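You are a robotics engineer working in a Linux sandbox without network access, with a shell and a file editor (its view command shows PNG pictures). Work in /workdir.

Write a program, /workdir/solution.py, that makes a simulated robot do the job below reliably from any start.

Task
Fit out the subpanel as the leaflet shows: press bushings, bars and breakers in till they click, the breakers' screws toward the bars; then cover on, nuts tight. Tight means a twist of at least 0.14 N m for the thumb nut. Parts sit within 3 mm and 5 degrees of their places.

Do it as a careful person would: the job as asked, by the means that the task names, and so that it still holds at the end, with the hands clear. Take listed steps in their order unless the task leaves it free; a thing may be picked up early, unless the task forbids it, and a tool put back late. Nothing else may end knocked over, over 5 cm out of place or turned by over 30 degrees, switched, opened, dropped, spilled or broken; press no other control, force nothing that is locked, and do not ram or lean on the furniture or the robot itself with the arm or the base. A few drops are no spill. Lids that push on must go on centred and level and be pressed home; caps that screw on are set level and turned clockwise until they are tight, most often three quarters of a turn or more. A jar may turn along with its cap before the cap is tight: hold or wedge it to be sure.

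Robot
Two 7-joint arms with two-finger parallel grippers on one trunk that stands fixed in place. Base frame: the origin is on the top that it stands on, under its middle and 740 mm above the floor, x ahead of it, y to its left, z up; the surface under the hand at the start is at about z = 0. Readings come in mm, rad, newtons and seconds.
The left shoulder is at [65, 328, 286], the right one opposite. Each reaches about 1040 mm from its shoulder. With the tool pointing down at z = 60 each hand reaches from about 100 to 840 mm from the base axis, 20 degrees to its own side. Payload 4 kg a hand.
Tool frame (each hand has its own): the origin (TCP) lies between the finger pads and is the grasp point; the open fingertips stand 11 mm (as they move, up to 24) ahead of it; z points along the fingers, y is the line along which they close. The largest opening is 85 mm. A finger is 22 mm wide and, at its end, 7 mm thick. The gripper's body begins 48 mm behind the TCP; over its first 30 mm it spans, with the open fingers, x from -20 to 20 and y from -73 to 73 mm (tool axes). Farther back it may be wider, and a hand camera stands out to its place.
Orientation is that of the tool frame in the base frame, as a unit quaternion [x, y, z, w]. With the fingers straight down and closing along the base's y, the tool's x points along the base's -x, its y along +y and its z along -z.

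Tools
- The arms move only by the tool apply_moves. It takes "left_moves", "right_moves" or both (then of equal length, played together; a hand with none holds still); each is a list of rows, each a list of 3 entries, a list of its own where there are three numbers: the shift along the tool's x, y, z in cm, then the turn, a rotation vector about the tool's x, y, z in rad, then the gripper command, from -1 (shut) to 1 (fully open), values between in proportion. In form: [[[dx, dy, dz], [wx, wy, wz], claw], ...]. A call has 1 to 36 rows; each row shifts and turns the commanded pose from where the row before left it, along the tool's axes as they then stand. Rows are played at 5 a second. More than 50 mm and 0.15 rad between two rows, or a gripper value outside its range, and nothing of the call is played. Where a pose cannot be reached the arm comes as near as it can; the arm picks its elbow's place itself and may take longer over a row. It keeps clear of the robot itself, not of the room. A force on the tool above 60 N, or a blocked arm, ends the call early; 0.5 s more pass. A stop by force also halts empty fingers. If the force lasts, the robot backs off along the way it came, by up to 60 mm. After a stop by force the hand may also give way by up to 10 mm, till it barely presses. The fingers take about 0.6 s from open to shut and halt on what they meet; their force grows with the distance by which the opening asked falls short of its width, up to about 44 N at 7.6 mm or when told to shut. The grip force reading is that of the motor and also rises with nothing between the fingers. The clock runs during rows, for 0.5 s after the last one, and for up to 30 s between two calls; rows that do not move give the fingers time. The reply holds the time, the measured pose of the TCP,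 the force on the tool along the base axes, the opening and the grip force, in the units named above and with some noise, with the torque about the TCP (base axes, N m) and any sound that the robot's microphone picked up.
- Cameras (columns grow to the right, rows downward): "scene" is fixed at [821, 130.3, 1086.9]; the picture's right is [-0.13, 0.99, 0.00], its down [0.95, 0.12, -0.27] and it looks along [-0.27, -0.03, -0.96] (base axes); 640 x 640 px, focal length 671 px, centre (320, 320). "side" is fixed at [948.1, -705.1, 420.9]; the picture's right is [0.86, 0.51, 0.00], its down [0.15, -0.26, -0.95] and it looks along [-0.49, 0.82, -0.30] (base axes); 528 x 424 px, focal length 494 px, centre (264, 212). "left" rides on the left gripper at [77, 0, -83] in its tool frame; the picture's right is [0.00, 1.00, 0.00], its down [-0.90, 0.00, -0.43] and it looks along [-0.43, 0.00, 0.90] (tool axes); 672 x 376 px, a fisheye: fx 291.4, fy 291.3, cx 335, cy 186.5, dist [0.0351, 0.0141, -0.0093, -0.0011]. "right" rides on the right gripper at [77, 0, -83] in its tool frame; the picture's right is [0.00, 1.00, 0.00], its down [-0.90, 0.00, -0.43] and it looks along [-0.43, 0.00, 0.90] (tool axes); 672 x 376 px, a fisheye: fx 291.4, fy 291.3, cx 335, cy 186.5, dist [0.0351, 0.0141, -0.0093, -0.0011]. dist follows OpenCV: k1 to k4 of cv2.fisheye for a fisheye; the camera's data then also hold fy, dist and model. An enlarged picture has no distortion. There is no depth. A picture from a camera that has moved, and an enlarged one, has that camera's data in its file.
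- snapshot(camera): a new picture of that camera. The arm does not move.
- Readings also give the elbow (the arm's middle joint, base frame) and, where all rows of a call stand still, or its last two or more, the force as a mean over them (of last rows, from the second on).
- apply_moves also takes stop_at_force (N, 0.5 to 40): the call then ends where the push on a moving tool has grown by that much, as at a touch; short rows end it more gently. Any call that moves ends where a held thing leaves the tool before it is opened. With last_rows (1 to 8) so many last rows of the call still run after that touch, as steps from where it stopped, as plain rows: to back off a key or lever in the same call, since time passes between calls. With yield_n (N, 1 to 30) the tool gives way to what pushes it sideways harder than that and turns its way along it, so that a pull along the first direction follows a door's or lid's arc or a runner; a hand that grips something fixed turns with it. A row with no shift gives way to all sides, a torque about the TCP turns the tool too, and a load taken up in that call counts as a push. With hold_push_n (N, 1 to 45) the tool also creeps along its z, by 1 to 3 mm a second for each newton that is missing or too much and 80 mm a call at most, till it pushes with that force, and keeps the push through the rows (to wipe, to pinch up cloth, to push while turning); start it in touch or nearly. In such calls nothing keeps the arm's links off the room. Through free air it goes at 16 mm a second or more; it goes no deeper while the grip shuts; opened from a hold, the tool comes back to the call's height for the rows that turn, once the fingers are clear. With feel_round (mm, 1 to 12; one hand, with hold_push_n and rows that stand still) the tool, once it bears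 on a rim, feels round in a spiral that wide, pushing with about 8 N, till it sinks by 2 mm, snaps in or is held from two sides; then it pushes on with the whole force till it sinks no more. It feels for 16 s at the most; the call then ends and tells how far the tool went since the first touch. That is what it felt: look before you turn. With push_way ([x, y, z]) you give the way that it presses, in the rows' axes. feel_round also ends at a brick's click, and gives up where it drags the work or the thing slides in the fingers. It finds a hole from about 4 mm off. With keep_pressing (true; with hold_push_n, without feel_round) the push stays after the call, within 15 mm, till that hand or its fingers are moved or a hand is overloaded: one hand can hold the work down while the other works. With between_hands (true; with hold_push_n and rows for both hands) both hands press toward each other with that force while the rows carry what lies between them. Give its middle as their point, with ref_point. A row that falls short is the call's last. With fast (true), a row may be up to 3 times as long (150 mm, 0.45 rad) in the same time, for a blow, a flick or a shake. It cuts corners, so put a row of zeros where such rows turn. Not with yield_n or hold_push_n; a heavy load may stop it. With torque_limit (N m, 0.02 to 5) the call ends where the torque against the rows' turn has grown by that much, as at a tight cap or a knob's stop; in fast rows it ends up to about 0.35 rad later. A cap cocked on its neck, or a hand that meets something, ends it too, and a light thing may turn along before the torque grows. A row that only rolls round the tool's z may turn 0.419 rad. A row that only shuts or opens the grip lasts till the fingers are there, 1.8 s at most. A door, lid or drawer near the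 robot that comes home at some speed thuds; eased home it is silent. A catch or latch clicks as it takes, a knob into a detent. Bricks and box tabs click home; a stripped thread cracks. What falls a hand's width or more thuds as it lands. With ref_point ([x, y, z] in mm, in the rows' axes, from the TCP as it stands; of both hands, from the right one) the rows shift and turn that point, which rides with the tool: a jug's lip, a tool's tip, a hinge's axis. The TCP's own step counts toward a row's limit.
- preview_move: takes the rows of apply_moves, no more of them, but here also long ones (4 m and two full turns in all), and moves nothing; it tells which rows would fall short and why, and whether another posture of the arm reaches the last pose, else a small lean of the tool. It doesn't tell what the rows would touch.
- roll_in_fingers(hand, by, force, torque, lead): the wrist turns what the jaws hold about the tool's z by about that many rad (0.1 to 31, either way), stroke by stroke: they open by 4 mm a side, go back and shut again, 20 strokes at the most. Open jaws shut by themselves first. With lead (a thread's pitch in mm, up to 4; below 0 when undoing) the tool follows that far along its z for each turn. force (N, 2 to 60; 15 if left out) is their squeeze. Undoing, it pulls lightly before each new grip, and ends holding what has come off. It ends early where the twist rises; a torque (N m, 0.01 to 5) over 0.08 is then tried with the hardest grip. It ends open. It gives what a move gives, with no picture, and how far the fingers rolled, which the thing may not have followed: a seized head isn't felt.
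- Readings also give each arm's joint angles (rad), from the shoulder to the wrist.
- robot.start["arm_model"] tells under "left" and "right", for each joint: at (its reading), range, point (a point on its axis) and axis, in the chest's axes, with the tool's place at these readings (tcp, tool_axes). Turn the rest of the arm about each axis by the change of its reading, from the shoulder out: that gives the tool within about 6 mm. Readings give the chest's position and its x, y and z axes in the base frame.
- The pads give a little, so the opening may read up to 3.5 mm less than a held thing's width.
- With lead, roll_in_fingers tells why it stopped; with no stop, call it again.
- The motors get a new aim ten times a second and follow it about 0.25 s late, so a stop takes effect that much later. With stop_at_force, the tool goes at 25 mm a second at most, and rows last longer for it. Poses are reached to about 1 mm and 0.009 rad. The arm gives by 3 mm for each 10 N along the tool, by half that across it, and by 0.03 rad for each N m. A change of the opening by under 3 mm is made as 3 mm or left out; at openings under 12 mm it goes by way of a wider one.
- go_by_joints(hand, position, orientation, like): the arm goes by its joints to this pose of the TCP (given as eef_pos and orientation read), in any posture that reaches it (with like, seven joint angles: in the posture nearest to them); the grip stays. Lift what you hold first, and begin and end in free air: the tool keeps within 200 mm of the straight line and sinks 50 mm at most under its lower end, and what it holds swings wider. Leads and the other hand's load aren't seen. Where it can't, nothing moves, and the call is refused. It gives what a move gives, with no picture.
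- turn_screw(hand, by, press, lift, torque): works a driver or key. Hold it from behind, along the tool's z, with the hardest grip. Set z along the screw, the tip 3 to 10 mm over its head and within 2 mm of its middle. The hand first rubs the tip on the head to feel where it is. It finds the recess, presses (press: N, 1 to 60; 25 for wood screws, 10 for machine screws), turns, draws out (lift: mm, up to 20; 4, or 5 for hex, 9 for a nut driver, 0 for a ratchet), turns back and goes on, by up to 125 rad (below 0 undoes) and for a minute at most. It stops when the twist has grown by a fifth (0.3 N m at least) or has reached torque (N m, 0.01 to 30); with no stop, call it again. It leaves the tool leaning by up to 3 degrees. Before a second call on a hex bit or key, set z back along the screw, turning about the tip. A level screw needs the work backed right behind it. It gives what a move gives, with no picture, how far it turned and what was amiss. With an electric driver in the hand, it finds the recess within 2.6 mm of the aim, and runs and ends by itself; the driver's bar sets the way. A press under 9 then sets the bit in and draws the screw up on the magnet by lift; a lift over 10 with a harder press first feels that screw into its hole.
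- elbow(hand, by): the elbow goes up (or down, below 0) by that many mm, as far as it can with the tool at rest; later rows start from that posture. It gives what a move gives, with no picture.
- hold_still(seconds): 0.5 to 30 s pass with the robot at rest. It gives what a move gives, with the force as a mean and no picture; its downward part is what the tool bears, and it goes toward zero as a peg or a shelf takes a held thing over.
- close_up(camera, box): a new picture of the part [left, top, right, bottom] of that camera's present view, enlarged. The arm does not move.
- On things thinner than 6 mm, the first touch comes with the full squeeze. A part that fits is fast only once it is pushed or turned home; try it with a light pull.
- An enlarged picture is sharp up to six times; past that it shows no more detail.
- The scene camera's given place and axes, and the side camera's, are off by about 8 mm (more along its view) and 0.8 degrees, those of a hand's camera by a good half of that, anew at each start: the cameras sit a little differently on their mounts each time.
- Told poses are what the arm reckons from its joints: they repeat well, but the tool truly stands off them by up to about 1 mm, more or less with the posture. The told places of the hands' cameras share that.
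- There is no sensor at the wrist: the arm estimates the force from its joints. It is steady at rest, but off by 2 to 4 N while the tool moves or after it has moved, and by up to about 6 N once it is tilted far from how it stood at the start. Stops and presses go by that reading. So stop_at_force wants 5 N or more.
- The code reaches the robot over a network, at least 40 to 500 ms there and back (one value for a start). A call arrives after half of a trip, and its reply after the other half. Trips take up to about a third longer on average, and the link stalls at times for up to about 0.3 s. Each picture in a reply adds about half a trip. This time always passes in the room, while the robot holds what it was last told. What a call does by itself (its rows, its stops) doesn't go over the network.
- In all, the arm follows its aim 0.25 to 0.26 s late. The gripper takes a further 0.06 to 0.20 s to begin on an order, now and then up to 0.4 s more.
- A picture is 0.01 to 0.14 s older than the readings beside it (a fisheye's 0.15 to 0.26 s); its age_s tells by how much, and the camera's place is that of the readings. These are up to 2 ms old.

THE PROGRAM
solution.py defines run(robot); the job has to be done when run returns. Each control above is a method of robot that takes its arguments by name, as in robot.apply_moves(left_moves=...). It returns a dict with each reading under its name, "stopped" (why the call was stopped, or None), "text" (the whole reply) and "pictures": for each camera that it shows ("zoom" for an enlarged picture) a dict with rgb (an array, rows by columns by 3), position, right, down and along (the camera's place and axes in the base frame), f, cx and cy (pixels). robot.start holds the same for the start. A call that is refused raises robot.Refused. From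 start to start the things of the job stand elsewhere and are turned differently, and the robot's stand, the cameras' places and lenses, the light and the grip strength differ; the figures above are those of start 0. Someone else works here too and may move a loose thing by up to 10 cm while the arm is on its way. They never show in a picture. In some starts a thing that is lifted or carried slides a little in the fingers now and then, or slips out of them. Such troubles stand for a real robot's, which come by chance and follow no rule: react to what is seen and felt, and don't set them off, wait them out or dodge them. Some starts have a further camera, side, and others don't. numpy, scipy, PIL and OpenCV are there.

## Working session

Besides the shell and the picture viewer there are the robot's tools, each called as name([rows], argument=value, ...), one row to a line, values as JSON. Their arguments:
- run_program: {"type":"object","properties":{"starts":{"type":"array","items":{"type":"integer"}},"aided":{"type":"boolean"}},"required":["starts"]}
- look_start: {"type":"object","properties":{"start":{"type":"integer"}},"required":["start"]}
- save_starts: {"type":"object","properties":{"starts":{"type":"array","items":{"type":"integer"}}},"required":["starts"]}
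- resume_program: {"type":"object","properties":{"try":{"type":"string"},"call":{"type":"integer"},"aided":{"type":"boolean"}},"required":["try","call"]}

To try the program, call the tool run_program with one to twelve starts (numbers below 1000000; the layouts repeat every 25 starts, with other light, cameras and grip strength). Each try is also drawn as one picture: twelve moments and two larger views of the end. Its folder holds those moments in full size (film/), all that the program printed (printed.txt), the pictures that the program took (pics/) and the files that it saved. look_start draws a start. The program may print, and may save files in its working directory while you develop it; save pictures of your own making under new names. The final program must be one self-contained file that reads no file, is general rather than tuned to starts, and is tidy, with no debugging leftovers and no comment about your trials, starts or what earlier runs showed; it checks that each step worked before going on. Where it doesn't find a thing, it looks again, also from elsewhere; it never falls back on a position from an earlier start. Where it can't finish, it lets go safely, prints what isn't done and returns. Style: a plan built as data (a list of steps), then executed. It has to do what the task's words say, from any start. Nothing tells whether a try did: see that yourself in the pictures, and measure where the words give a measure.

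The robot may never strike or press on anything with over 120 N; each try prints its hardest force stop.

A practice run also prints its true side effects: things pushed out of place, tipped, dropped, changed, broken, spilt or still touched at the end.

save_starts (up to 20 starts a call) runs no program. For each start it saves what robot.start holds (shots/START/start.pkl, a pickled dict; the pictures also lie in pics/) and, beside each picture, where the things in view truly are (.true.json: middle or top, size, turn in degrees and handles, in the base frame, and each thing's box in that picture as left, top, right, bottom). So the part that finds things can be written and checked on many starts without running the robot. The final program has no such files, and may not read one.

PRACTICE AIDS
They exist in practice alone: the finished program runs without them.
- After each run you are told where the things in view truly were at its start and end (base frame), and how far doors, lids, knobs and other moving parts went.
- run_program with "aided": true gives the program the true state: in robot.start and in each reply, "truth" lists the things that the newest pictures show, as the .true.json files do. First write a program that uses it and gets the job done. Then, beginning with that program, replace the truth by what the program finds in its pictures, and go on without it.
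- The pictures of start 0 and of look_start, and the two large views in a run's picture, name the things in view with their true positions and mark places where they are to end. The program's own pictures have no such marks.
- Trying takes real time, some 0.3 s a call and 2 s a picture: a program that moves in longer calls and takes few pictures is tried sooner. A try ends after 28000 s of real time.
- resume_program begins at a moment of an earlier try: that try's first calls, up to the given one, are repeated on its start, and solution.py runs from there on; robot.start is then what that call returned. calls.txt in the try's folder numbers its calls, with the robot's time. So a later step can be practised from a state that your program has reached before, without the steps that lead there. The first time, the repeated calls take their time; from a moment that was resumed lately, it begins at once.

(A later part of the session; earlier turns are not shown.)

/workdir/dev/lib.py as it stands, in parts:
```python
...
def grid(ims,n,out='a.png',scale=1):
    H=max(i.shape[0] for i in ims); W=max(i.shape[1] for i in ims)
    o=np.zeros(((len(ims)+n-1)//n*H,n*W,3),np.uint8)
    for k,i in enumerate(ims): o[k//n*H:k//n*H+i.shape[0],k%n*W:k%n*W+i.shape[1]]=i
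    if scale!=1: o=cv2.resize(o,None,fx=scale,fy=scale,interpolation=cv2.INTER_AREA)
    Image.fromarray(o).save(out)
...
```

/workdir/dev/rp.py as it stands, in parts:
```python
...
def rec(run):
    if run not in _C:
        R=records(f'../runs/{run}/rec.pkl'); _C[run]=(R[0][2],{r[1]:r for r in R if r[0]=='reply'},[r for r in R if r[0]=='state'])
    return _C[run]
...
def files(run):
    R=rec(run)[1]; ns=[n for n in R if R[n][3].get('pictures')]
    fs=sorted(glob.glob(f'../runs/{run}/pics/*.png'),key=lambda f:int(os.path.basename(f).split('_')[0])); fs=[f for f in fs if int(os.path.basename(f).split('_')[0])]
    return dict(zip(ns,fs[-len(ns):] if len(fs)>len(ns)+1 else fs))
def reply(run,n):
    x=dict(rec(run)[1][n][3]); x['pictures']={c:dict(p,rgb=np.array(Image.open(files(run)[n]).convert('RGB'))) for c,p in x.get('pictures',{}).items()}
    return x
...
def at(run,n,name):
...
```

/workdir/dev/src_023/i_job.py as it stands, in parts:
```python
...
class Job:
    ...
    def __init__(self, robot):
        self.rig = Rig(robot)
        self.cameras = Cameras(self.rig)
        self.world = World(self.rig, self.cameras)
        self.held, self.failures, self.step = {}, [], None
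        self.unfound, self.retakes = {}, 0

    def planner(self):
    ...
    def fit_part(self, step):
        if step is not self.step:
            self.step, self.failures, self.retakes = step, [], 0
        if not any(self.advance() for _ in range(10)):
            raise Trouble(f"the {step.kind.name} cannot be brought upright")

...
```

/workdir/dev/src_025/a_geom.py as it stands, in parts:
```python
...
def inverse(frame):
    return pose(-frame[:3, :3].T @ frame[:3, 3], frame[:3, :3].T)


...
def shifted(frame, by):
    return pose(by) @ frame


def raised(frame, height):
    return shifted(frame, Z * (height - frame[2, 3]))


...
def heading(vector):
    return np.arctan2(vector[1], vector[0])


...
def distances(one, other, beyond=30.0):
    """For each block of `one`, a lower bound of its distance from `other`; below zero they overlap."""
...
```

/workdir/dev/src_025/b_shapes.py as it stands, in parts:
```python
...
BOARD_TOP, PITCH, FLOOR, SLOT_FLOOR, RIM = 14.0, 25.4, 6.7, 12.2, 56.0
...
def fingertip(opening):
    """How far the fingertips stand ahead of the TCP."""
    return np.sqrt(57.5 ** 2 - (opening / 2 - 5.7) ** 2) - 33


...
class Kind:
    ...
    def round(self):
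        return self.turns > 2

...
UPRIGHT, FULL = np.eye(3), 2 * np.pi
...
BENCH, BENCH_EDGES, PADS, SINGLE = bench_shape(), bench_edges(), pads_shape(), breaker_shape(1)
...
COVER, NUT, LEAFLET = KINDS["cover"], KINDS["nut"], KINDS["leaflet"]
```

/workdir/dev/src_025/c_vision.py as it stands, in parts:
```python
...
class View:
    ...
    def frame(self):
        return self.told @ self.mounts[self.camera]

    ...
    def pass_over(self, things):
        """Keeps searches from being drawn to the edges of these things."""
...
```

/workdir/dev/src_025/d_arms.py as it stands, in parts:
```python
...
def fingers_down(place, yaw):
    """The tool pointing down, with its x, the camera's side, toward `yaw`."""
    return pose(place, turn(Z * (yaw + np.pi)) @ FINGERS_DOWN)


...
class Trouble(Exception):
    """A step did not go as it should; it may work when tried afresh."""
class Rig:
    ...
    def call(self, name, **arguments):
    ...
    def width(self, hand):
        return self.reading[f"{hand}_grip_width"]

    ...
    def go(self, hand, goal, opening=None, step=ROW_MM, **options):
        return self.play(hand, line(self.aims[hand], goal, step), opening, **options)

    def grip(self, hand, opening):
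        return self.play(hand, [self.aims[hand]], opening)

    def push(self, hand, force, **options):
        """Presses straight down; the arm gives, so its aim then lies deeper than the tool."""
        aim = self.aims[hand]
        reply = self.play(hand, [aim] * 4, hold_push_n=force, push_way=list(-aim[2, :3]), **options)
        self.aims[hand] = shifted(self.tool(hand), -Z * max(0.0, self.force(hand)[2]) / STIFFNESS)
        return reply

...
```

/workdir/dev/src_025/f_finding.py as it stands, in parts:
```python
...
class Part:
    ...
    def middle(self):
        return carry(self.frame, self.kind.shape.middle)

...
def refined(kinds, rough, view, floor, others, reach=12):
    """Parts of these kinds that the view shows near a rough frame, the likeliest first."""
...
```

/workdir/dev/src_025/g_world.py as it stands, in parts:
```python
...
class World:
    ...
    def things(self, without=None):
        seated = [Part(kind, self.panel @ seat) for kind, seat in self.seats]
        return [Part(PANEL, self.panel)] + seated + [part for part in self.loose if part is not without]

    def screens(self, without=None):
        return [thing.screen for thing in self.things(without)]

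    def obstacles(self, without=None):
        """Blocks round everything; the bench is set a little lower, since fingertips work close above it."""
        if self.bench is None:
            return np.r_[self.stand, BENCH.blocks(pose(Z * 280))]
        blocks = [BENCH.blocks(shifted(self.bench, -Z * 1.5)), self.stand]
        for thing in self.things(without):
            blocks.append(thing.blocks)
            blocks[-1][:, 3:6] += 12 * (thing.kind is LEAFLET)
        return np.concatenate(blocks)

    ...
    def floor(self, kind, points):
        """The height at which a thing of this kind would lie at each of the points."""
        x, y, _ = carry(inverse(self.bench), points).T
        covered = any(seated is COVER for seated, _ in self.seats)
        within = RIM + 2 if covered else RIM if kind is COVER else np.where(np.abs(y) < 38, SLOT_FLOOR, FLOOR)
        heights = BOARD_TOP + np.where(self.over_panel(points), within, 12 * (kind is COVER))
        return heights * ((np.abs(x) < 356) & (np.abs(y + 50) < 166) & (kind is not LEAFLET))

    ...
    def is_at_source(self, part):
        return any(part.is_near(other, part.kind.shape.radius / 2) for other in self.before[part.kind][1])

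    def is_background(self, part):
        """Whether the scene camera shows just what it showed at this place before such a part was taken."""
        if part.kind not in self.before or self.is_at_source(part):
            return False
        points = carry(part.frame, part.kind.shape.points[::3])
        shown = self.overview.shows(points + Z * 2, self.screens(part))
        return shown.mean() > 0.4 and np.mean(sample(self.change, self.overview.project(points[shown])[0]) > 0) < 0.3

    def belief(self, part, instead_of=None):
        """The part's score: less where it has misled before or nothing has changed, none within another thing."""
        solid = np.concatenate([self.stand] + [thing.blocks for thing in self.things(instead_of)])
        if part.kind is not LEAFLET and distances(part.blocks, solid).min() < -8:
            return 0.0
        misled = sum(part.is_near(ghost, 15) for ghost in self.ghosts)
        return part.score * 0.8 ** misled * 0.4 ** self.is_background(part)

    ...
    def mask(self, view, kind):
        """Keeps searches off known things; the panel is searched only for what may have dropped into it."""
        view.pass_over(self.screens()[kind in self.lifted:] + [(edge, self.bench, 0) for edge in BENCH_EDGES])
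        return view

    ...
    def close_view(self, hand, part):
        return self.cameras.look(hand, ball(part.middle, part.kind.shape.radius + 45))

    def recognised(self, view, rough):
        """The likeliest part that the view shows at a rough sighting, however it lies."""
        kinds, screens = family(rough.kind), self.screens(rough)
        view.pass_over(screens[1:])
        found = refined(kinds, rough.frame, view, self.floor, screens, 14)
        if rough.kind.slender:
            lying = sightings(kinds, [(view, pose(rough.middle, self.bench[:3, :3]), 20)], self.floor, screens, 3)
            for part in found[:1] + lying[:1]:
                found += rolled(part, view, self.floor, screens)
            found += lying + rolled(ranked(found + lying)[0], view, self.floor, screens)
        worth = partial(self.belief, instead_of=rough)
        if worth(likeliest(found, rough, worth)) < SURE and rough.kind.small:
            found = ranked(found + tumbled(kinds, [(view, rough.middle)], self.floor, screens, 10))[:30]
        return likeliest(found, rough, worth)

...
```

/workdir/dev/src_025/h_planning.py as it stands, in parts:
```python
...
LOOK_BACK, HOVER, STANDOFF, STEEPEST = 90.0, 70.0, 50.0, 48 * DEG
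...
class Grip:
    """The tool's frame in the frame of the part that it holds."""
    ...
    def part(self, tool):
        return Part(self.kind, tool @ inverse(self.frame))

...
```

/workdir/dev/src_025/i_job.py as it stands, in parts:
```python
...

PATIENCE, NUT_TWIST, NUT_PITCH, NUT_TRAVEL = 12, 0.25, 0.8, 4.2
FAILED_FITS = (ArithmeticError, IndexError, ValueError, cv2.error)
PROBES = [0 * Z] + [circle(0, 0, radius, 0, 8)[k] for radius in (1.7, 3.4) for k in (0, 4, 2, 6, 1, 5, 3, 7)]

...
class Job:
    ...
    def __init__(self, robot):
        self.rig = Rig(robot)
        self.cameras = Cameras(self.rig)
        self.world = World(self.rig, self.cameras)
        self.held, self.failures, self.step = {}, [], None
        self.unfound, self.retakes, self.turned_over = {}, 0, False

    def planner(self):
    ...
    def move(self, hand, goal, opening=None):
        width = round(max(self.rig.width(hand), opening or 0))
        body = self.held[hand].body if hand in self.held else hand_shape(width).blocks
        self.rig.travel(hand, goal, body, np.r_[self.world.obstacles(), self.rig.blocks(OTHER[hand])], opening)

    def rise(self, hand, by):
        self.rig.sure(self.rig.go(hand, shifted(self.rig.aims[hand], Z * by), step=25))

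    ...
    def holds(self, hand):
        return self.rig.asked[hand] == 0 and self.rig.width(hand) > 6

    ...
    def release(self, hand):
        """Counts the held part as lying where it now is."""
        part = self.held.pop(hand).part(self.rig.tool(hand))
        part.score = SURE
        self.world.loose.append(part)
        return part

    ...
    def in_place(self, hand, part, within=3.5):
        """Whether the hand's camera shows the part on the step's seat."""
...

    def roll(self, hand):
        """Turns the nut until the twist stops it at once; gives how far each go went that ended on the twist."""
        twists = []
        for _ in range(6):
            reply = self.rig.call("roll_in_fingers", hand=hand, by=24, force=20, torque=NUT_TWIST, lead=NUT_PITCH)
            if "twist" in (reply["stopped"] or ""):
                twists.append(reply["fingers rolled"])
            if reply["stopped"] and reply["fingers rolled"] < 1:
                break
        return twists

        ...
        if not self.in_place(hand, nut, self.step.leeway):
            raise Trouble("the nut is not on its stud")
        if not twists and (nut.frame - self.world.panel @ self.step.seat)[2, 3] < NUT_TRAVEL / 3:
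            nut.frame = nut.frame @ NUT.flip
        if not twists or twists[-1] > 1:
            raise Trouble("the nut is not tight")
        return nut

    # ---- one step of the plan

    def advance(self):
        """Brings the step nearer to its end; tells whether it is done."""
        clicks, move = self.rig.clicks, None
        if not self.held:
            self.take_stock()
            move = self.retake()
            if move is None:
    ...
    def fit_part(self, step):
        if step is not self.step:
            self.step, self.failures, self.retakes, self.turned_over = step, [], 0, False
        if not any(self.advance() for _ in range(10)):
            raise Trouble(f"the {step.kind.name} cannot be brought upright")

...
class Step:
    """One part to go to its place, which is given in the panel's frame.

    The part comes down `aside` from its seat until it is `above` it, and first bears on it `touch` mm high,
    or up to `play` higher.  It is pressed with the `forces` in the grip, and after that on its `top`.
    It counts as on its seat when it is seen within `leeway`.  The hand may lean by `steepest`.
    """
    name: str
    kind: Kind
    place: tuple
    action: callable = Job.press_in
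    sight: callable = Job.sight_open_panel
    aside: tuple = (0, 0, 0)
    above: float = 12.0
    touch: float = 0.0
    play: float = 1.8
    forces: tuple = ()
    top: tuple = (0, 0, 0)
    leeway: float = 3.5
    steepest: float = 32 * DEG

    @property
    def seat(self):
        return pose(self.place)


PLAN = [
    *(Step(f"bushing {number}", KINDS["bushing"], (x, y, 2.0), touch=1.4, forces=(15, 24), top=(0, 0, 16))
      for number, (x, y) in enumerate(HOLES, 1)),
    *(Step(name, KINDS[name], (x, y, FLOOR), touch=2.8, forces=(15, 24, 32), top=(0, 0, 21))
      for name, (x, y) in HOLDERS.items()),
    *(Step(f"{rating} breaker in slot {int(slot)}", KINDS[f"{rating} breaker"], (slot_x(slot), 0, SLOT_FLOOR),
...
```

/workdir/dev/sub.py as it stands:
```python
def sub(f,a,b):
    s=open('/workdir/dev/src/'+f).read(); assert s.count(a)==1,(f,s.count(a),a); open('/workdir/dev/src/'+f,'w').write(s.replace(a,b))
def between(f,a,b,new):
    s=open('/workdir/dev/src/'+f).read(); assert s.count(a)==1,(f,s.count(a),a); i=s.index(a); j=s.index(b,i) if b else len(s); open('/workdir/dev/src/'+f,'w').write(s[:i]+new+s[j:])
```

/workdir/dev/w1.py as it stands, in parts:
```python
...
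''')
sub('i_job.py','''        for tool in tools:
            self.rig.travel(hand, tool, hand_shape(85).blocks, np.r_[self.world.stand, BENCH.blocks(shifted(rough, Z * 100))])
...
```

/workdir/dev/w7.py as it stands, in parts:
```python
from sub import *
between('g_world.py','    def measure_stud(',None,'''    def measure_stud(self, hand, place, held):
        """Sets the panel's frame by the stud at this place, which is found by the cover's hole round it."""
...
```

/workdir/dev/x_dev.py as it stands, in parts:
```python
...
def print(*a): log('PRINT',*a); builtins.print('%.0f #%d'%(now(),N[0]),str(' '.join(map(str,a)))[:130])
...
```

```bash
cd /workdir; for d in runs/02[2345]_*; do [ -f $d/log.txt ] && { echo -n "${d#runs/0} "; grep -h -B3 "roll_ n0" $d/log.txt | grep -E "roll_|lower" | sed -E 's/.*lower cpu0 /\n   touch /; s/.*\} \[ *[-0-9.]+ +[-0-9.]+ +([0-9.]+) *\].*w ([0-9.]+) fingers rolled: ([0-9.]+) \| strokes: ([0-9]+)/z\1:\3x\4/; s/ \| stopped: the twist.*/T/; s/ \| stopped: the grip shut on nothing/ NOTHING/; s/ \| stopped.*/ OTHER/' | tr -d '\n' | sed 's/  */ /g'; echo; }; done | cut -c1-230
```

```text
22_start14  touch 4.5z103.6:17.279x6z101.5:15.533x6z101.:5.166x4Tz100.6:0.506x2T touch 0.2z101.1:17.628x6z102.6:15.708x6z103.2:15.708x6z104.4:12.566x5z110.5:0.0x0 NOTHINGz110.5:0.0x0 OTHERz101.5:17.628x6z102.2:15.708x6z102.6:15.70
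22_start15  touch 5.4z103.3:14.137x6z100.7:15.708x6z99.4:7.697x5Tz99.3:0.384x2T
22_start2  touch 3.5z103.1:17.977x6z100.1:15.882x6z100.2:4.294x4Tz100.:0.035x2T touch 3.9z103.6:14.835x6z101.7:15.708x6z101.:7.4x5Tz101.:0.017x2T
22_start20  touch 4.5z104.2:17.977x6z102.6:15.882x6z101.3:3.805x4Tz101.:0.995x4T touch 3.6z102.4:15.533x6z99.4:15.708x6z98.1:6.51x5Tz97.9:0.017x2T
23_start12  touch 5.0z104.:17.977x6z101.3:16.057x6z99.8:4.992x7Tz99.7:0.017x2T touch 3.8z101.:17.104x6z99.1:15.708x6z98.7:5.655x4Tz98.6:0.017x2T
23_start13  touch 5.4z103.1:16.93x6z102.1:15.708x6z101.3:5.655x4Tz101.1:0.035x2T touch 5.5z102.3:15.01x6z101.:15.708x6z101.:6.946x5Tz101.3:0.524x2T
23_start14  touch 3.8z102.2:17.977x6z100.4:15.708x6z99.6:3.822x4Tz99.3:0.541x2T touch 5.1z104.5:16.755x6z102.2:15.708x6z101.6:5.166x5Tz101.7:0.192x2T
23_start15  touch 4.8z104.5:13.788x5z102.8:15.708x6z102.:8.325x5Tz102.:0.017x2T touch 3.5z101.5:15.01x6z99.6:15.708x6z99.7:6.964x5Tz99.5:1.222x3Tz99.3:0.017x2T
23_start16  touch 4.9z103.4:16.93x6z100.9:15.708x6z99.2:5.341x4Tz99.1:0.017x2T touch 3.1z103.:17.977x6z101.2:15.708x6z100.2:4.084x4Tz100.:0.541x2T
23_start17  touch 4.3z104.:16.93x6z102.:15.708x6z100.9:5.166x4Tz100.6:0.506x2T touch 3.5z102.2:15.01x6z100.1:15.708x6z99.5:7.435x5Tz99.3:0.035x2T
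23_start2  touch 3.1z102.6:17.977x6z100.3:16.232x6z100.4:4.974x6Tz100.2:0.035x2T touch 3.2z104.4:15.01x6z102.9:15.708x6z103.:6.946x5Tz103.1:0.506x2T
23_start22 
23_start23 
23_start24 
23_start3  touch 2.4z102.7:17.977x6z100.:16.057x6z99.5:3.822x4Tz99.5:0.384x2T touch 2.3z104.1:15.184x6z102.3:15.708x6z101.2:6.615x5Tz101.2:0.035x2T
23_start9  touch 3.7z102.5:17.977x6z101.1:15.882x6z101.1:3.805x4Tz101.:0.035x2T touch 5.4z105.8:17.104x6z102.8:15.708x6z103.1:4.712x4Tz103.1:0.0x2T
24_start25 
24_start26  touch 3.0z102.7:17.977x6z100.2:16.232x6z99.4:3.368x4Tz99.3:0.035x2T touch 3.8z102.6:17.453x6z100.4:15.708x6z99.3:4.765x4Tz99.2:0.035x2T
24_start27  touch 5.0z104.1:17.977x6z102.1:15.882x6z102.:4.311x4Tz101.9:0.017x2T touch 4.9z103.:14.835x6z101.6:15.708x6z101.2:7.557x5Tz101.2:0.0x2T
24_start29  touch 3.4z102.9:17.977x6z101.5:15.882x6z101.3:4.294x4Tz101.:0.017x2T touch 4.4z103.8:14.486x6z102.5:15.708x6z101.9:7.505x6Tz101.9:1.047x3Tz102.:0.017x2T
24_start30  touch 4.3z102.8:16.93x6z100.4:15.708x6z99.2:5.149x4Tz99.1:0.384x2T touch 4.1z103.1:14.835x6z100.9:15.708x6z99.9:6.946x5Tz99.8:0.908x2T
24_start31  touch 3.2z102.3:17.977x6z100.5:15.882x6z100.4:4.311x4Tz100.2:0.0x2T touch 4.5z103.3:17.628x6z101.:15.708x6z101.4:4.276x4Tz101.9:0.524x2T
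24_start32  touch 5.2z103.1:17.977x6z102.3:15.882x6z101.9:4.311x4Tz101.9:0.017x2T touch 4.4z101.2:15.01x6z99.4:15.708x6z98.5:6.964x5Tz98.3:1.274x3Tz98.2:0.0x2T
24_start41  touch 4.6z103.8:16.93x6z102.6:15.708x6z101.7:5.166x4Tz101.7:0.384x2T touch 5.4z103.4:17.977x6z102.9:15.533x6z101.6:4.259x4Tz101.4:1.012x2Tz101.5:0.0x2T
24_start45  touch 4.7z103.9:17.628x6z101.4:15.708x6z101.2:4.852x5Tz101.:0.035x2T touch 4.2z103.4:14.661x6z101.7:15.708x6z102.4:7.453x5Tz102.4:0.035x2T
24_start47  touch 6.0z103.9:17.802x6z101.4:15.708x6z100.9:4.259x4Tz101.:0.017x2T touch 5.0z104.2:15.01x6z102.4:15.708x6z101.9:7.435x5Tz101.9:0.017x2T
24_start48  touch 3.1z102.4:17.802x6z100.2:15.708x6z99.4:4.381x4Tz99.3:0.017x2T touch 5.3z104.:15.01x6z103.5:15.708x6z103.4:6.964x5Tz103.4:0.489x2T
24_start49  touch 3.8z102.6:17.977x6z101.:15.882x6z101.3:4.992x6Tz101.3:0.297x2T touch 4.8z103.6:17.453x6z101.4:15.708x6z100.1:5.201x4Tz100.:0.017x2T
25_start50  touch 4.0z101.3:17.977x6z99.3:15.882x6z98.2:5.236x6Tz98.2:0.035x2T touch 4.7z103.9:17.628x6z101.9:15.708x6z101.5:4.102x5Tz101.2:0.017x2T
25_start51  touch 1.6z101.1:17.977x6z100.1:16.232x6z99.8:3.194x4Tz99.7:0.017x2T touch 2.6z102.3:17.453x6z101.:15.708x6z100.1:4.765x4Tz99.9:0.017x2T
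25_start53  touch 3.4z102.9:17.977x6z100.7:15.882x6z99.6:3.822x4Tz99.3:0.384x2T touch 3.8z102.8:15.184x6z101.3:15.708x6z100.6:6.51x5Tz100.4:0.035x2T
25_start58  touch 2.0z102.3:17.977x6z100.3:15.882x6z99.8:4.416x4Tz99.6:0.0x2T touch 3.3z104.1:15.708x6z103.8:15.708x6z103.2:5.812x4Tz103.1:0.122x2T
25_start59  touch 3.5z102.2:17.977x6z100.7:16.057x6z100.6:3.822x4Tz100.5:0.0x2T touch 4.0z104.1:17.628x6z102.:15.708x6z102.:4.747x4Tz102.:0.0x2T
25_start60  touch 4.1z106.:17.977x6z108.5:3.316x2 NOTHINGz108.5:0.0x0 OTHER
25_start61  touch 4.2z103.6:16.93x6z103.1:15.708x6z103.:5.637x4Tz102.9:0.035x2T touch 4.5z103.3:14.835x6z102.:15.708x6z102.1:6.964x5Tz102.1:0.017x2T
25_start64  touch 3.5z104.1:17.977x6z104.1:15.882x6z102.9:4.782x6Tz102.9:0.367x2T touch 3.0z105.9:16.93x6z109.9:2.967x2 NOTHINGz109.9:0.0x0 OTHER
25_start68  touch 4.2z102.9:17.977x6z100.6:15.882x6z100.6:4.992x6Tz100.4:0.367x2T touch 4.5z102.:17.104x6z99.6:15.708x6z99.3:4.712x4Tz99.1:0.367x2T
25_start69  touch 3.8z102.4:17.977x6z100.3:16.232x6z100.3:3.368x4Tz100.3:0.017x2T touch 4.0z103.2:14.661x6z101.8:15.708x6z101.6:7.784x5Tz101.5:0.035x2T
25_start70  touch 6.3z101.2:17.977x6z98.8:15.882x6z99.1:4.294x4Tz99.:0.017x2T touch 4.0z103.4:15.533x6z101.1:15.708x6z100.:6.301x5Tz99.8:0.035x2T
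25_start71  touch 4.3z103.6:16.93x6z101.1:15.708x6z101.2:4.73x4Tz101.3:0.908x2T touch 3.1z102.2:14.835x6z100.5:15.708x6z99.5:7.4x5Tz99.3:0.384x2T
```

```bash
cd /workdir/dev; cat > t79.py <<'E'
from rp import *
ims=[]
for run,ns in (('025_start60',(548,554)),('025_start64',(622,628))):
    for n in ns:
        p=list(reply(run,n)['pictures'].values())[0]; ims.append(cv2.resize(p['rgb'],(450,450*p['rgb'].shape[0]//p['rgb'].shape[1])))
grid(ims,4)
R=rec('025_start60')[1]
for n in (543,544): print(R[n][3]['text'],R[n][4])
E
python t79.py; cat src/d_arms.py | sed -n 95,250p
```

```text
time_s: 1124.9
left_eef_pos: [353.2, 57.4, 106.0]
left_orientation: [0.574, 0.819, -0.002, -0.001]
left_contact_force: [0.9, -0.3, 0.7]
left_mean force: [0.86, -0.32, 0.74]
left_ft_torque: [-0.09, 0.21, -0.11]
left_grip_width: 31.2
left_finger_force: 0.0
left_joint angles: [0.024, 0.845, -1.171, 1.925, 0.918, 1.042, 2.752]
left_elbow: [371.1, 332.0, 569.1]
right_eef_pos: [243.8, -720.1, 350.6]
right_orientation: [0.844, -0.536, -0.003, 0.003]
right_contact_force: [-1.0, 1.2, -0.2]
right_mean force: [-1.06, 1.11, -0.25]
right_ft_torque: [-0.14, -0.14, -0.18]
right_grip_width: 22.3
right_finger_force: 0.2
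right_joint angles: [-0.735, 0.302, 0.559, 1.395, -0.152, 1.489, 0.154]
right_elbow: [151.2, -421.0, 687.0]
chest position: [0.0, -0.0, 285.9]
chest axes: [[1.0, 0.0, 0.0], [0.0, 1.0, 0.0], [0.0, 0.0, 1.0]]
fingers rolled: 17.977
strokes: 6 {'hand': 'left', 'by': 24, 'force': 20, 'torque': 0.25, 'lead': 0.8}
time_s: 1154.6
left_eef_pos: [353.0, 55.2, 108.5]
left_orientation: [0.765, -0.644, -0.001, 0.003]
left_contact_force: [1.9, -0.4, 1.7]
left_mean force: [2.07, -0.53, 2.07]
left_ft_torque: [0.01, 0.37, 0.12]
left_grip_width: 0.0
left_finger_force: 29.6
left_joint angles: [0.457, 0.532, -0.405, 1.932, 0.293, 0.737, 0.367]
left_elbow: [252.0, 242.0, 650.0]
right_eef_pos: [243.8, -720.1, 350.6]
right_orientation: [0.844, -0.536, -0.003, 0.003]
right_contact_force: [-1.1, 1.0, -0.2]
right_mean force: [-1.03, 1.04, -0.23]
right_ft_torque: [-0.12, -0.17, -0.18]
right_grip_width: 22.3
right_finger_force: 0.1
right_joint angles: [-0.735, 0.302, 0.559, 1.395, -0.152, 1.489, 0.154]
right_elbow: [151.2, -421.0, 687.0]
chest position: [0.0, -0.0, 285.9]
chest axes: [[1.0, 0.0, 0.0], [0.0, 1.0, 0.0], [0.0, 0.0, 1.0]]
fingers rolled: 3.316
strokes: 2
stopped: the grip shut on nothing {'hand': 'left', 'by': 24, 'force': 20, 'torque': 0.25, 'lead': 0.8}

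def arc(start, goal, centre, height, bulge, long_way):
    """Up to a height, round the centre and down again; halfway it bulges upward and inward."""
    ends = [raised(frame, max(height, frame[2, 3])) for frame in (start, goal)]
    swing, twist = swing_and_twist(*ends)
    twist -= long_way * 2 * np.pi * np.sign(twist)
    a, b = (np.r_[np.linalg.norm(end[:2, 3] - centre[:2]), heading(end[:3, 3] - centre), end[2, 3]] for end in ends)
    length = np.linalg.norm(np.abs(b - a) * [1, max(a[0], b[0]), 1] + 4 * bulge * np.array([0.5, 0, 1]))
    count = int(max(length / ROW_MM, np.hypot(np.linalg.norm(swing), twist) / ROW_RAD)) + 1
    frames = line(start, ends[0]) if ends[0][2, 3] > start[2, 3] else []
    for share in np.arange(1, count + 1) / count:
        radius, angle, z = a + share * (b - a) + 4 * share * (1 - share) * bulge * np.array([-0.5, 0, 1])
        frames.append(pose((centre[0] + radius * np.cos(angle), centre[1] + radius * np.sin(angle), z),
                           turn(share * swing) @ start[:3, :3] @ turn(share * twist * Z)))
    return frames + (line(ends[1], goal) if ends[1][2, 3] > goal[2, 3] else [])


class Trouble(Exception):
    """A step did not go as it should; it may work when tried afresh."""


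class Rig:
    """The robot's calls, in frames and millimetres.  `aims` are the frames that the tools were last sent to."""

    def __init__(self, robot):
        self.robot, self.reading = robot, robot.start
        self.arms = {hand: Arm(robot.start, hand) for hand in HANDS}
        self.asked, self.clicks = {hand: 85.0 for hand in HANDS}, 0
        self.aims = {hand: self.tool(hand) for hand in HANDS}

    def call(self, name, **arguments):
        try:
            reply = getattr(self.robot, name)(**arguments)
        except self.robot.Refused as refusal:
            raise Trouble(f"{name} was refused: {refusal}") from None
        self.clicks += "snap" in reply["text"].partition("heard")[2]
        if "left_eef_pos" in reply:
            self.reading = reply
            if name != "elbow" and "hand" in arguments:
                self.aims[arguments["hand"]] = self.tool(arguments["hand"])
        return reply

    def tool(self, hand):
        axes = Rotation.from_quat(self.reading[f"{hand}_orientation"]).as_matrix()
        return pose(self.reading[f"{hand}_eef_pos"], axes)

    def joints(self, hand):
        return np.array(self.reading[f"{hand}_joint angles"])

    def width(self, hand):
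        return self.reading[f"{hand}_grip_width"]

    def force(self, hand):
        return np.array(self.reading[f"{hand}_contact_force"])

    def blocks(self, hand):
        points = self.arms[hand].links(self.joints(hand))
        links = [np.r_[point, [LINK_RADIUS] * 3, np.eye(3).ravel()] for point in points]
        return np.r_[hand_shape(round(self.width(hand))).blocks(self.tool(hand)), links]

    def play(self, hand, frames, opening=None, **options):
        """Moves the tool through the frames; gives the last reply."""
        if opening is not None:
            self.asked[hand] = float(np.clip(opening, 0, 85))
        before, rows = self.aims[hand], []
        for frame in frames:
            step = inverse(before) @ frame
            rows.append([list(step[:3, 3] / 10), list(turn_of(step)), self.asked[hand] / 42.5 - 1])
            before = frame
        for first in range(0, len(rows), 36):
            reply = self.call("apply_moves", **{f"{hand}_moves": rows[first:first + 36]}, **options)
            if reply["stopped"]:
                break
        self.aims[hand] = self.tool(hand) if reply["stopped"] else before
        return reply

    def go(self, hand, goal, opening=None, step=ROW_MM, **options):
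        return self.play(hand, line(self.aims[hand], goal, step), opening, **options)

    def grip(self, hand, opening):
        return self.play(hand, [self.aims[hand]], opening)

    def push(self, hand, force, **options):
        """Presses straight down; the arm gives, so its aim then lies deeper than the tool."""
        aim = self.aims[hand]
        reply = self.play(hand, [aim] * 4, hold_push_n=force, push_way=list(-aim[2, :3]), **options)
        self.aims[hand] = shifted(self.tool(hand), -Z * max(0.0, self.force(hand)[2]) / STIFFNESS)
        return reply

    def by_joints(self, hand, goal, like):
        return self.call("go_by_joints", hand=hand, position=list(goal[:3, 3]), like=list(like),
                         orientation=list(Rotation.from_matrix(goal[:3, :3]).as_quat()))

    def route(self, hand, goal, body, obstacles):
        """The cheapest free way to the goal, as stretches between which the elbow is raised."""
        arm, start = self.arms[hand], self.aims[hand]
        at_ends = distances(np.r_[body(start), body(goal)], obstacles).min() - 2
        ways = [arc(start, goal, arm.shoulder, *options)
                for options in product((0, 190, 260, 350), (0, 90), (False, True))]
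        for margin, frames in product((25, 14, 7), sorted(ways, key=len)):
            angles, stretches = self.joints(hand), [[]]
            checked = (frame for ends in zip([start] + frames, frames) for frame in line(*ends, margin))
            if any(distances(body(frame), obstacles).min() < min(margin, at_ends) for frame in checked):
                continue
            for before, frame in zip([start] + frames, frames):
                after = arm.follow(angles, frame)
                if (after is None or arm.slack(after) < 0.04 or abs(after[2] * np.sin(after[1])) > 0.5
                        or arm.room(after, obstacles) < 0):
                    angles = arm.follow(angles, before, True, 14)
                    after = None if angles is None else arm.follow(angles, frame)
                    stretches.append([])
                if after is None or arm.slack(after) < 0.03 or arm.room(after, obstacles) < 0:
                    break
                angles = after
                stretches[-1].append(frame)
            else:
                return stretches
        return None

    def travel(self, hand, goal, body, obstacles, opening=None):
        """Takes a free way to the goal; failing that, the arm changes its posture high above the bench."""
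        stretches = self.route(hand, goal, body, obstacles)
        if stretches is None:
            start, high = (raised(frame, HIGH + 30) for frame in (self.tool(hand), goal))
            like = self.arms[hand].posture(high)
            if like is None:
                raise Trouble(f"the {hand} hand has no free way")
            self.sure(self.go(hand, start))
            self.sure(self.by_joints(hand, high, like))
            stretches = self.route(hand, goal, body, obstacles)
            if stretches is None:
                raise Trouble(f"the {hand} hand has no free way down")
        for number, frames in enumerate(stretches):
            if number:
                self.call("elbow", hand=hand, by=300)
            if frames:
                self.sure(self.play(hand, frames, opening))
        self.settle(hand, goal, 2.0)

    def settle(self, hand, goal, within=0.5):
        """Lets the tool come to rest at the goal, and corrects what it still stands off."""
        for attempt in range(4):
            distance, angle = gap(self.tool(hand), goal)
            if max(distance, 80 * angle) < within * (1 + attempt / 3):
                return
            if attempt:
                self.aims[hand] = self.tool(hand)
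            self.sure(self.go(hand, goal))
        if gap(self.tool(hand), goal)[0] > within + 2:
            self.aims[hand] = self.tool(hand)
            raise Trouble(f"the {hand} hand does not reach its aim")

    @staticmethod
    def sure(reply):
        if reply["stopped"]:
            raise Trouble(reply["stopped"])
```

View /workdir/dev/a.png

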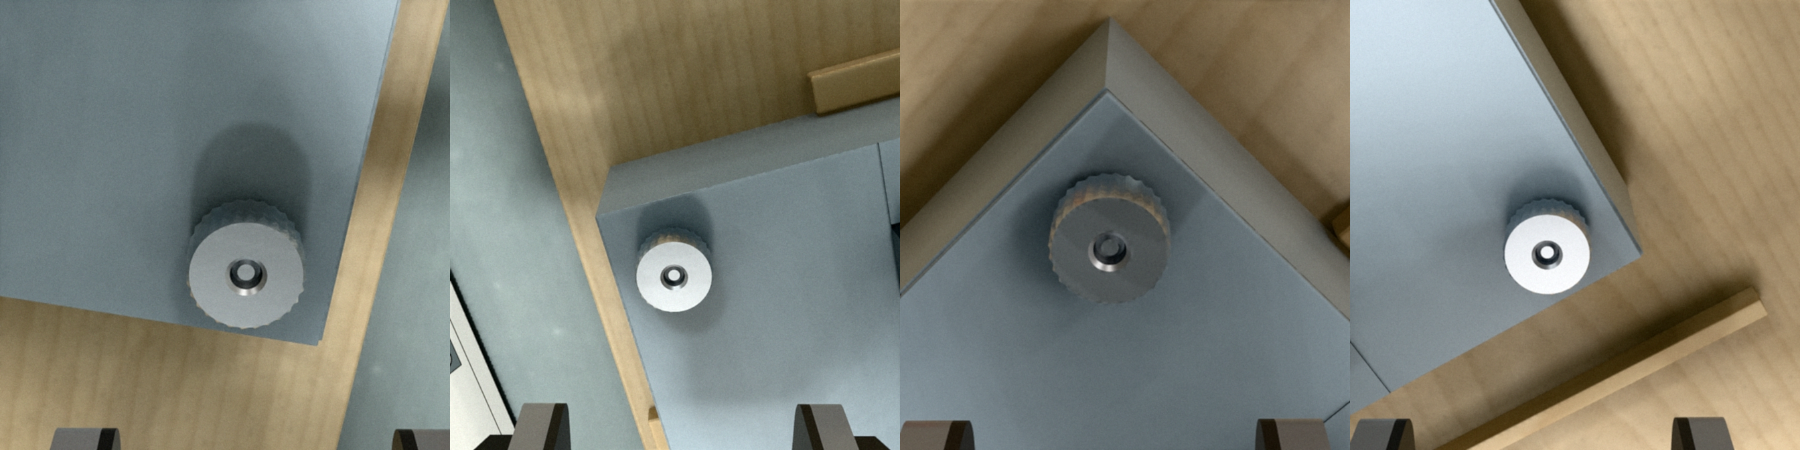

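```bash
cd /workdir/dev; cat > t80.py <<'E'
from rp import *
sh=lambda p:'%s up%s s%.2f'%(p.middle,p.frame[2,:3],p.score)
for run,n,name in (('025_start60',553,'inspect'),('025_start64',627,'inspect'),('025_start60',565,'discover'),('025_start64',646,'discover')):
    j=at(run,n,name); hand,p=j.args[:2]; W=j.world
    v=W.close_view(hand,p); screens=W.screens(p); v.pass_over(screens[1:])
    F=refined([NUT],p.frame,v,W.floor,screens,14)
    print(run,n,sh(p),'|',[sh(f)+' b%.2f'%W.belief(f,p) for f in F],'unexpl %.2f'%v.unexplained.mean(), sh(W.recognised(v,p)))
    print('   dist',[(t.kind.name,distances(F[0].blocks,t.blocks).min().round(1)) for t in W.things(p) if distances(F[0].blocks,t.blocks).min()<2], W.is_background(F[0]), W.is_at_source(F[0]) if NUT in W.before else None)
E
OMP_NUM_THREADS=1 python t80.py; sed -n 1,94p src/d_arms.py | grep -n -A6 "def fingers_down\|^STIFF\|^HIGH\|ROW_MM" | head -50
```

```text
025_start60 553 [353.5  58.9  77.6] up[-0. -0. -1.] s0.55 | ['[353.7  55.9  77.5] up[-0. -0.  1.] s0.85 b0.00', '[350.6  78.2  89.6] up[ 0. -0.  1.] s0.22 b0.09'] unexpl 0.57 [395.3  81.7  25.1] up[ 0.9  0.4 -0.2] s0.18
   dist [('panel', np.float64(-11.5)), ('cover', np.float64(-0.0))] False False
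025_start64 627 [517.7  42.   77.5] up[ 0.  0. -1.] s0.55 | ['[516.   41.7  77.5] up[ 0. -0.  1.] s0.89 b0.00', '[532.9  58.5  90.3] up[-0.  0.  1.] s0.20 b0.20'] unexpl 0.57 [538.7  59.   77.1] up[-0.5  0.9  0.2] s0.25
   dist [('panel', np.float64(-11.5)), ('cover', np.float64(-0.0))] False False
025_start60 565 [354.2  58.9  77.5] up[0. 0. 1.] s0.33 | ['[354.4  55.4  77.5] up[ 0. -0.  1.] s0.86 b0.00', '[354.1  77.6  87.7] up[ 0. -0.  1.] s0.28 b0.28'] unexpl 0.50 [354.1  77.6  87.7] up[ 0. -0.  1.] s0.28
   dist [('panel', np.float64(-11.5)), ('cover', np.float64(-0.0))] False False
025_start64 646 [520.3  42.1  77.5] up[0. 0. 1.] s0.33 | ['[517.1  43.2  77.5] up[-0. -0.  1.] s0.84 b0.00', '[534.1  30.8  77.5] up[-0.  0.  1.] s0.33 b0.33'] unexpl 0.56 [534.1  30.8  77.5] up[-0.  0.  1.] s0.33
   dist [('panel', np.float64(-11.5)), ('cover', np.float64(-0.0))] False False
6:ROW_MM, ROW_RAD, HIGH, LINK_RADIUS, STIFFNESS = 45.0, 0.14, 350.0, 48.0, 2.7
7-
8-
9-class Arm:
10-    """The joints of one arm: where they put the tool, and how they follow it."""
11-
12-    def __init__(self, start, hand):
--
83:def fingers_down(place, yaw):
84-    """The tool pointing down, with its x, the camera's side, toward `yaw`."""
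85-    return pose(place, turn(Z * (yaw + np.pi)) @ FINGERS_DOWN)
86-
87-
88:def line(start, goal, step=ROW_MM):
89-    distance, angle = gap(start, goal)
90-    count = int(max(distance / step, angle / ROW_RAD)) + 1
91-    rotation = turn_of(inverse(start) @ goal)
92-    return [pose(start[:3, 3] + share * (goal - start)[:3, 3], start[:3, :3] @ turn(share * rotation))
93-            for share in np.arange(1, count + 1) / count]
94-
```

```bash
cd /workdir/dev; python - <<'E'
from sub import *
sub('g_world.py','''    def obstacles(self, without=None):
''','''    @property
    def covered(self):
        return any(kind is COVER for kind, _ in self.seats)

    def clutter(self, without=None):
        """The things that a dropped part is not looked for on: all but the panel, with its cover if that is on."""
        return self.screens(without)[1 + self.covered * len(self.seats):]

    def obstacles(self, without=None):
''')
sub('g_world.py','''        covered = any(seated is COVER for seated, _ in self.seats)
        within = RIM + 2 if covered else''','''        within = RIM + 2 if self.covered else''')
sub('g_world.py','''        """The part's score: less where it has misled before or nothing has changed, none within another thing."""
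        solid = np.concatenate([self.stand] + [thing.blocks for thing in self.things(instead_of)])
        if part.kind is not LEAFLET and distances(part.blocks, solid).min() < -8:
''','''        """The part's score: less where it has misled before or nothing has changed, none within a bulky thing."""
        solid = np.concatenate([self.stand] + [thing.blocks for thing in self.things(instead_of)])
        if part.kind is not LEAFLET and distances(part.blocks, solid[solid[:, 3:5].max(1) > 3]).min() < -8:
''')
sub('g_world.py','''        view.pass_over(self.screens()[kind in self.lifted:] + [(edge, self.bench, 0) for edge in BENCH_EDGES])
''','''        things = self.clutter() if kind in self.lifted else self.screens()
        view.pass_over(things + [(edge, self.bench, 0) for edge in BENCH_EDGES])
''')
sub('g_world.py','''        view.pass_over(screens[1:])
''','''        view.pass_over(self.clutter(rough))
''')
between('i_job.py','    def roll(self, hand):','    # ---- one step of the plan','''    def roll(self, hand, nut):
        """Turns the nut until the twist stops it at once; tells whether it did, and how far the fingers rolled.

        Between goes the fingers are set back low on the nut, since they can creep off it.
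        """
        level, rolled = (self.world.panel @ self.step.seat)[2, 3] + NUT_TRAVEL + fingertip(20), 0.0
        for by in (5, *[24] * 7):
            reply = self.rig.call("roll_in_fingers", hand=hand, by=by, force=20, torque=NUT_TWIST, lead=NUT_PITCH)
            tight = "twist" in (reply["stopped"] or "") and reply["fingers rolled"] < 1
            rolled += reply["fingers rolled"]
            self.rig.grip(hand, 32)
            yaw = heading(self.rig.tool(hand)[:3, 0])
            self.rig.go(hand, fingers_down(np.r_[nut.middle[:2], level], yaw), step=2.5, stop_at_force=10)
            if tight or rolled > NUT_IDLING:
                break
        return tight, rolled

    def comes_off(self, hand, nut):
        """Tries the nut with a light pull, and keeps it if it follows."""
        tool = self.rig.tool(hand)
        self.rig.grip(hand, 0)
        if self.rig.go(hand, shifted(tool, Z * 15), step=2.5, stop_at_force=7)["stopped"] or not self.holds(hand):
            self.rig.grip(hand, 32)
            return False
        self.world.loose.remove(nut)
        self.held[hand] = Grip(NUT, inverse(nut.frame @ NUT.flip) @ tool, self.rig.width(hand), False)
        return True

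    def screw_on(self, move, _):
        """Tightens the nut.  One that is upside down looks no different, but never takes the thread."""
        hand = move.hand
        self.rig.push(hand, 5)
        nut = self.release(hand)
        nut.frame = raised(nut.frame, (self.world.panel @ self.step.seat)[2, 3])
        tight, rolled = self.roll(hand, nut)
        idle = not tight and rolled > NUT_IDLING and self.comes_off(hand, nut)
        self.rise(hand, HOVER)
        if idle:
            raise Trouble("the nut is upside down")
        if not self.in_place(hand, nut, self.step.leeway):
            raise Trouble("the nut is not on its stud")
        if not tight:
            raise Trouble("the nut is not tight")
        return nut

''')
sub('i_job.py','''PATIENCE, NUT_TWIST, NUT_PITCH, NUT_TRAVEL = 12, 0.25, 0.8, 4.2
''','''PATIENCE, NUT_TWIST, NUT_PITCH, NUT_TRAVEL = 12, 0.25, 0.8, 4.2
NUT_IDLING = 1.8 * FULL * NUT_TRAVEL / NUT_PITCH
''')
sub('i_job.py','''        self.unfound, self.retakes, self.turned_over = {}, 0, False
''','''        self.unfound, self.retakes = {}, 0
''')
sub('i_job.py','''            self.step, self.failures, self.retakes, self.turned_over = step, [], 0, False
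''','''            self.step, self.failures, self.retakes = step, [], 0
''')
E
grep -n "turned_over\|measured" src/*.py | cut -c1-150; awk 'length>120{print FILENAME": "FNR}' src/*.py; OMP_NUM_THREADS=1 python t80.py | grep -v dist; awk '/=== thumb nut 2/{p=1} p' ../runs/025_start64/log.txt | grep -v '^  #' | tail -22 | cut -c1-260
```

```text
src/c_vision.py:78:    Gives the points, the direction in which each is measured, its offset in mm and its strength.
src/g_world.py:252:    def measured(self, view, shape, frame, screens, spread):
src/g_world.py:259:        score, frame = self.measured(view, PANEL.shape, self.panel, [*self.screens()[1:], *held],
src/g_world.py:269:        score, frame = self.measured(view, ROW, self.panel, screens, (3, 3, 0.7, 0.002, 0.002, 0.01))
src/h_planning.py:16:    measured: bool = False
src/h_planning.py:158:                        lambda tool: self.lowering(hand, grip, tool, -2.0 if grip.measured else 0.5), 6)
src/i_job.py:222:        self.held[holder] = Grip(seen.kind, inverse(seen.frame) @ tool, grip.width, grip.seats, measured=True)
025_start60 553 [353.5  58.9  77.6] up[-0. -0. -1.] s0.55 | ['[353.7  55.9  77.5] up[-0. -0.  1.] s0.85 b0.85', '[350.6  78.2  89.6] up[ 0. -0.  1.] s0.22 b0.09'] unexpl 0.57 [353.7  55.9  77.5] up[-0.  0.  1.] s0.89
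025_start64 627 [517.7  42.   77.5] up[ 0.  0. -1.] s0.55 | ['[516.   41.7  77.5] up[ 0. -0.  1.] s0.89 b0.89', '[532.9  58.5  90.3] up[-0.  0.  1.] s0.20 b0.20'] unexpl 0.57 [516.1  41.7  77.5] up[ 0. -0.  1.] s0.89
025_start60 565 [354.2  58.9  77.5] up[0. 0. 1.] s0.33 | ['[354.4  55.4  77.5] up[ 0. -0.  1.] s0.86 b0.68', '[354.1  77.6  87.7] up[ 0. -0.  1.] s0.28 b0.28'] unexpl 0.50 [354.4  55.4  77.5] up[ 0. -0.  1.] s0.86
025_start64 646 [520.3  42.1  77.5] up[0. 0. 1.] s0.33 | ['[517.1  43.2  77.5] up[-0. -0.  1.] s0.84 b0.67', '[534.1  30.8  77.5] up[-0.  0.  1.] s0.33 b0.33'] unexpl 0.56 [517.1  43.2  77.5] up[-0. -0.  1.] s0.86
@1095 changes cpu0 nut [-130.  398.    6.] up[ 0  0 10] yaw-0 s0.33; nut [522.  44.  78.] up[ 0  0 10] yaw-0 s0.33; nut [-237.  293.    6.] up[ 0  0 10] yaw-0 s0.33; nut [559. 223.  20.] up[ 0  0 10] yaw-0 s0.33
@1096 discover cpu4 lead nut [-130.  398.    6.] up[ 0  0 10] yaw-0 s0.33 -> nut [-112.  416.   11.] up[-9 -4 -2] yaw71 s0.27; nut [-142.   98.    9.] up[-1  4  9] yaw-116 s0.48
@1102 discover cpu5 lead nut [522.  44.  78.] up[ 0  0 10] yaw-0 s0.33 -> nut [519.  25.  82.] up[-8 -6  0] yaw103 s0.36; nut [395.  20.  24.] up[9 5 0] yaw-92 s0.31
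@1108 discover cpu6 lead nut [-237.  293.    6.] up[ 0  0 10] yaw-0 s0.33 -> nut [-220.  274.   11.] up[-4  9  1] yaw3 s0.25; nut [-190.  446.   23.] up[-9 -5  0] yaw160 s0.30
@1114 discover cpu4 lead nut [559. 223.  20.] up[ 0  0 10] yaw-0 s0.33 -> nut [543. 201.  67.] up[10  1  0] yaw-157 s0.17
@1095 hunt cpu21 nut:0
@1116 retake cpu0 None
@1116 next_pick cpu4 right w20 tilt23 cost8.4 nut [-142.   98.    9.] up[-1  4  9] yaw-116 s0.48
PRINT thumb nut 2: go_by_joints was refused: it found no way there; nothing moved
=== thumb nut 2 at 2607 s, #1122, real 5872
@1122 survey cpu0 missing []
@1124 hunt cpu0 
@1124 retake cpu0 None
@1124 next_pick cpu5 right w20 tilt23 cost8.7 nut [-142.   98.    9.] up[-1  4  9] yaw-116 s0.48
PRINT thumb nut 2: go_by_joints was refused: it found no way there; nothing moved
=== thumb nut 2 at 2617 s, #1127, real 5894
@1127 survey cpu0 missing []
@1129 hunt cpu0 
@1129 retake cpu0 None
@1129 next_pick cpu5 right w20 tilt23 cost9.2 nut [-142.   98.    9.] up[-1  4  9] yaw-116 s0.48
PRINT thumb nut 2: go_by_joints was refused: it found no way there; nothing moved
PRINT Not done: thumb nut 2
```

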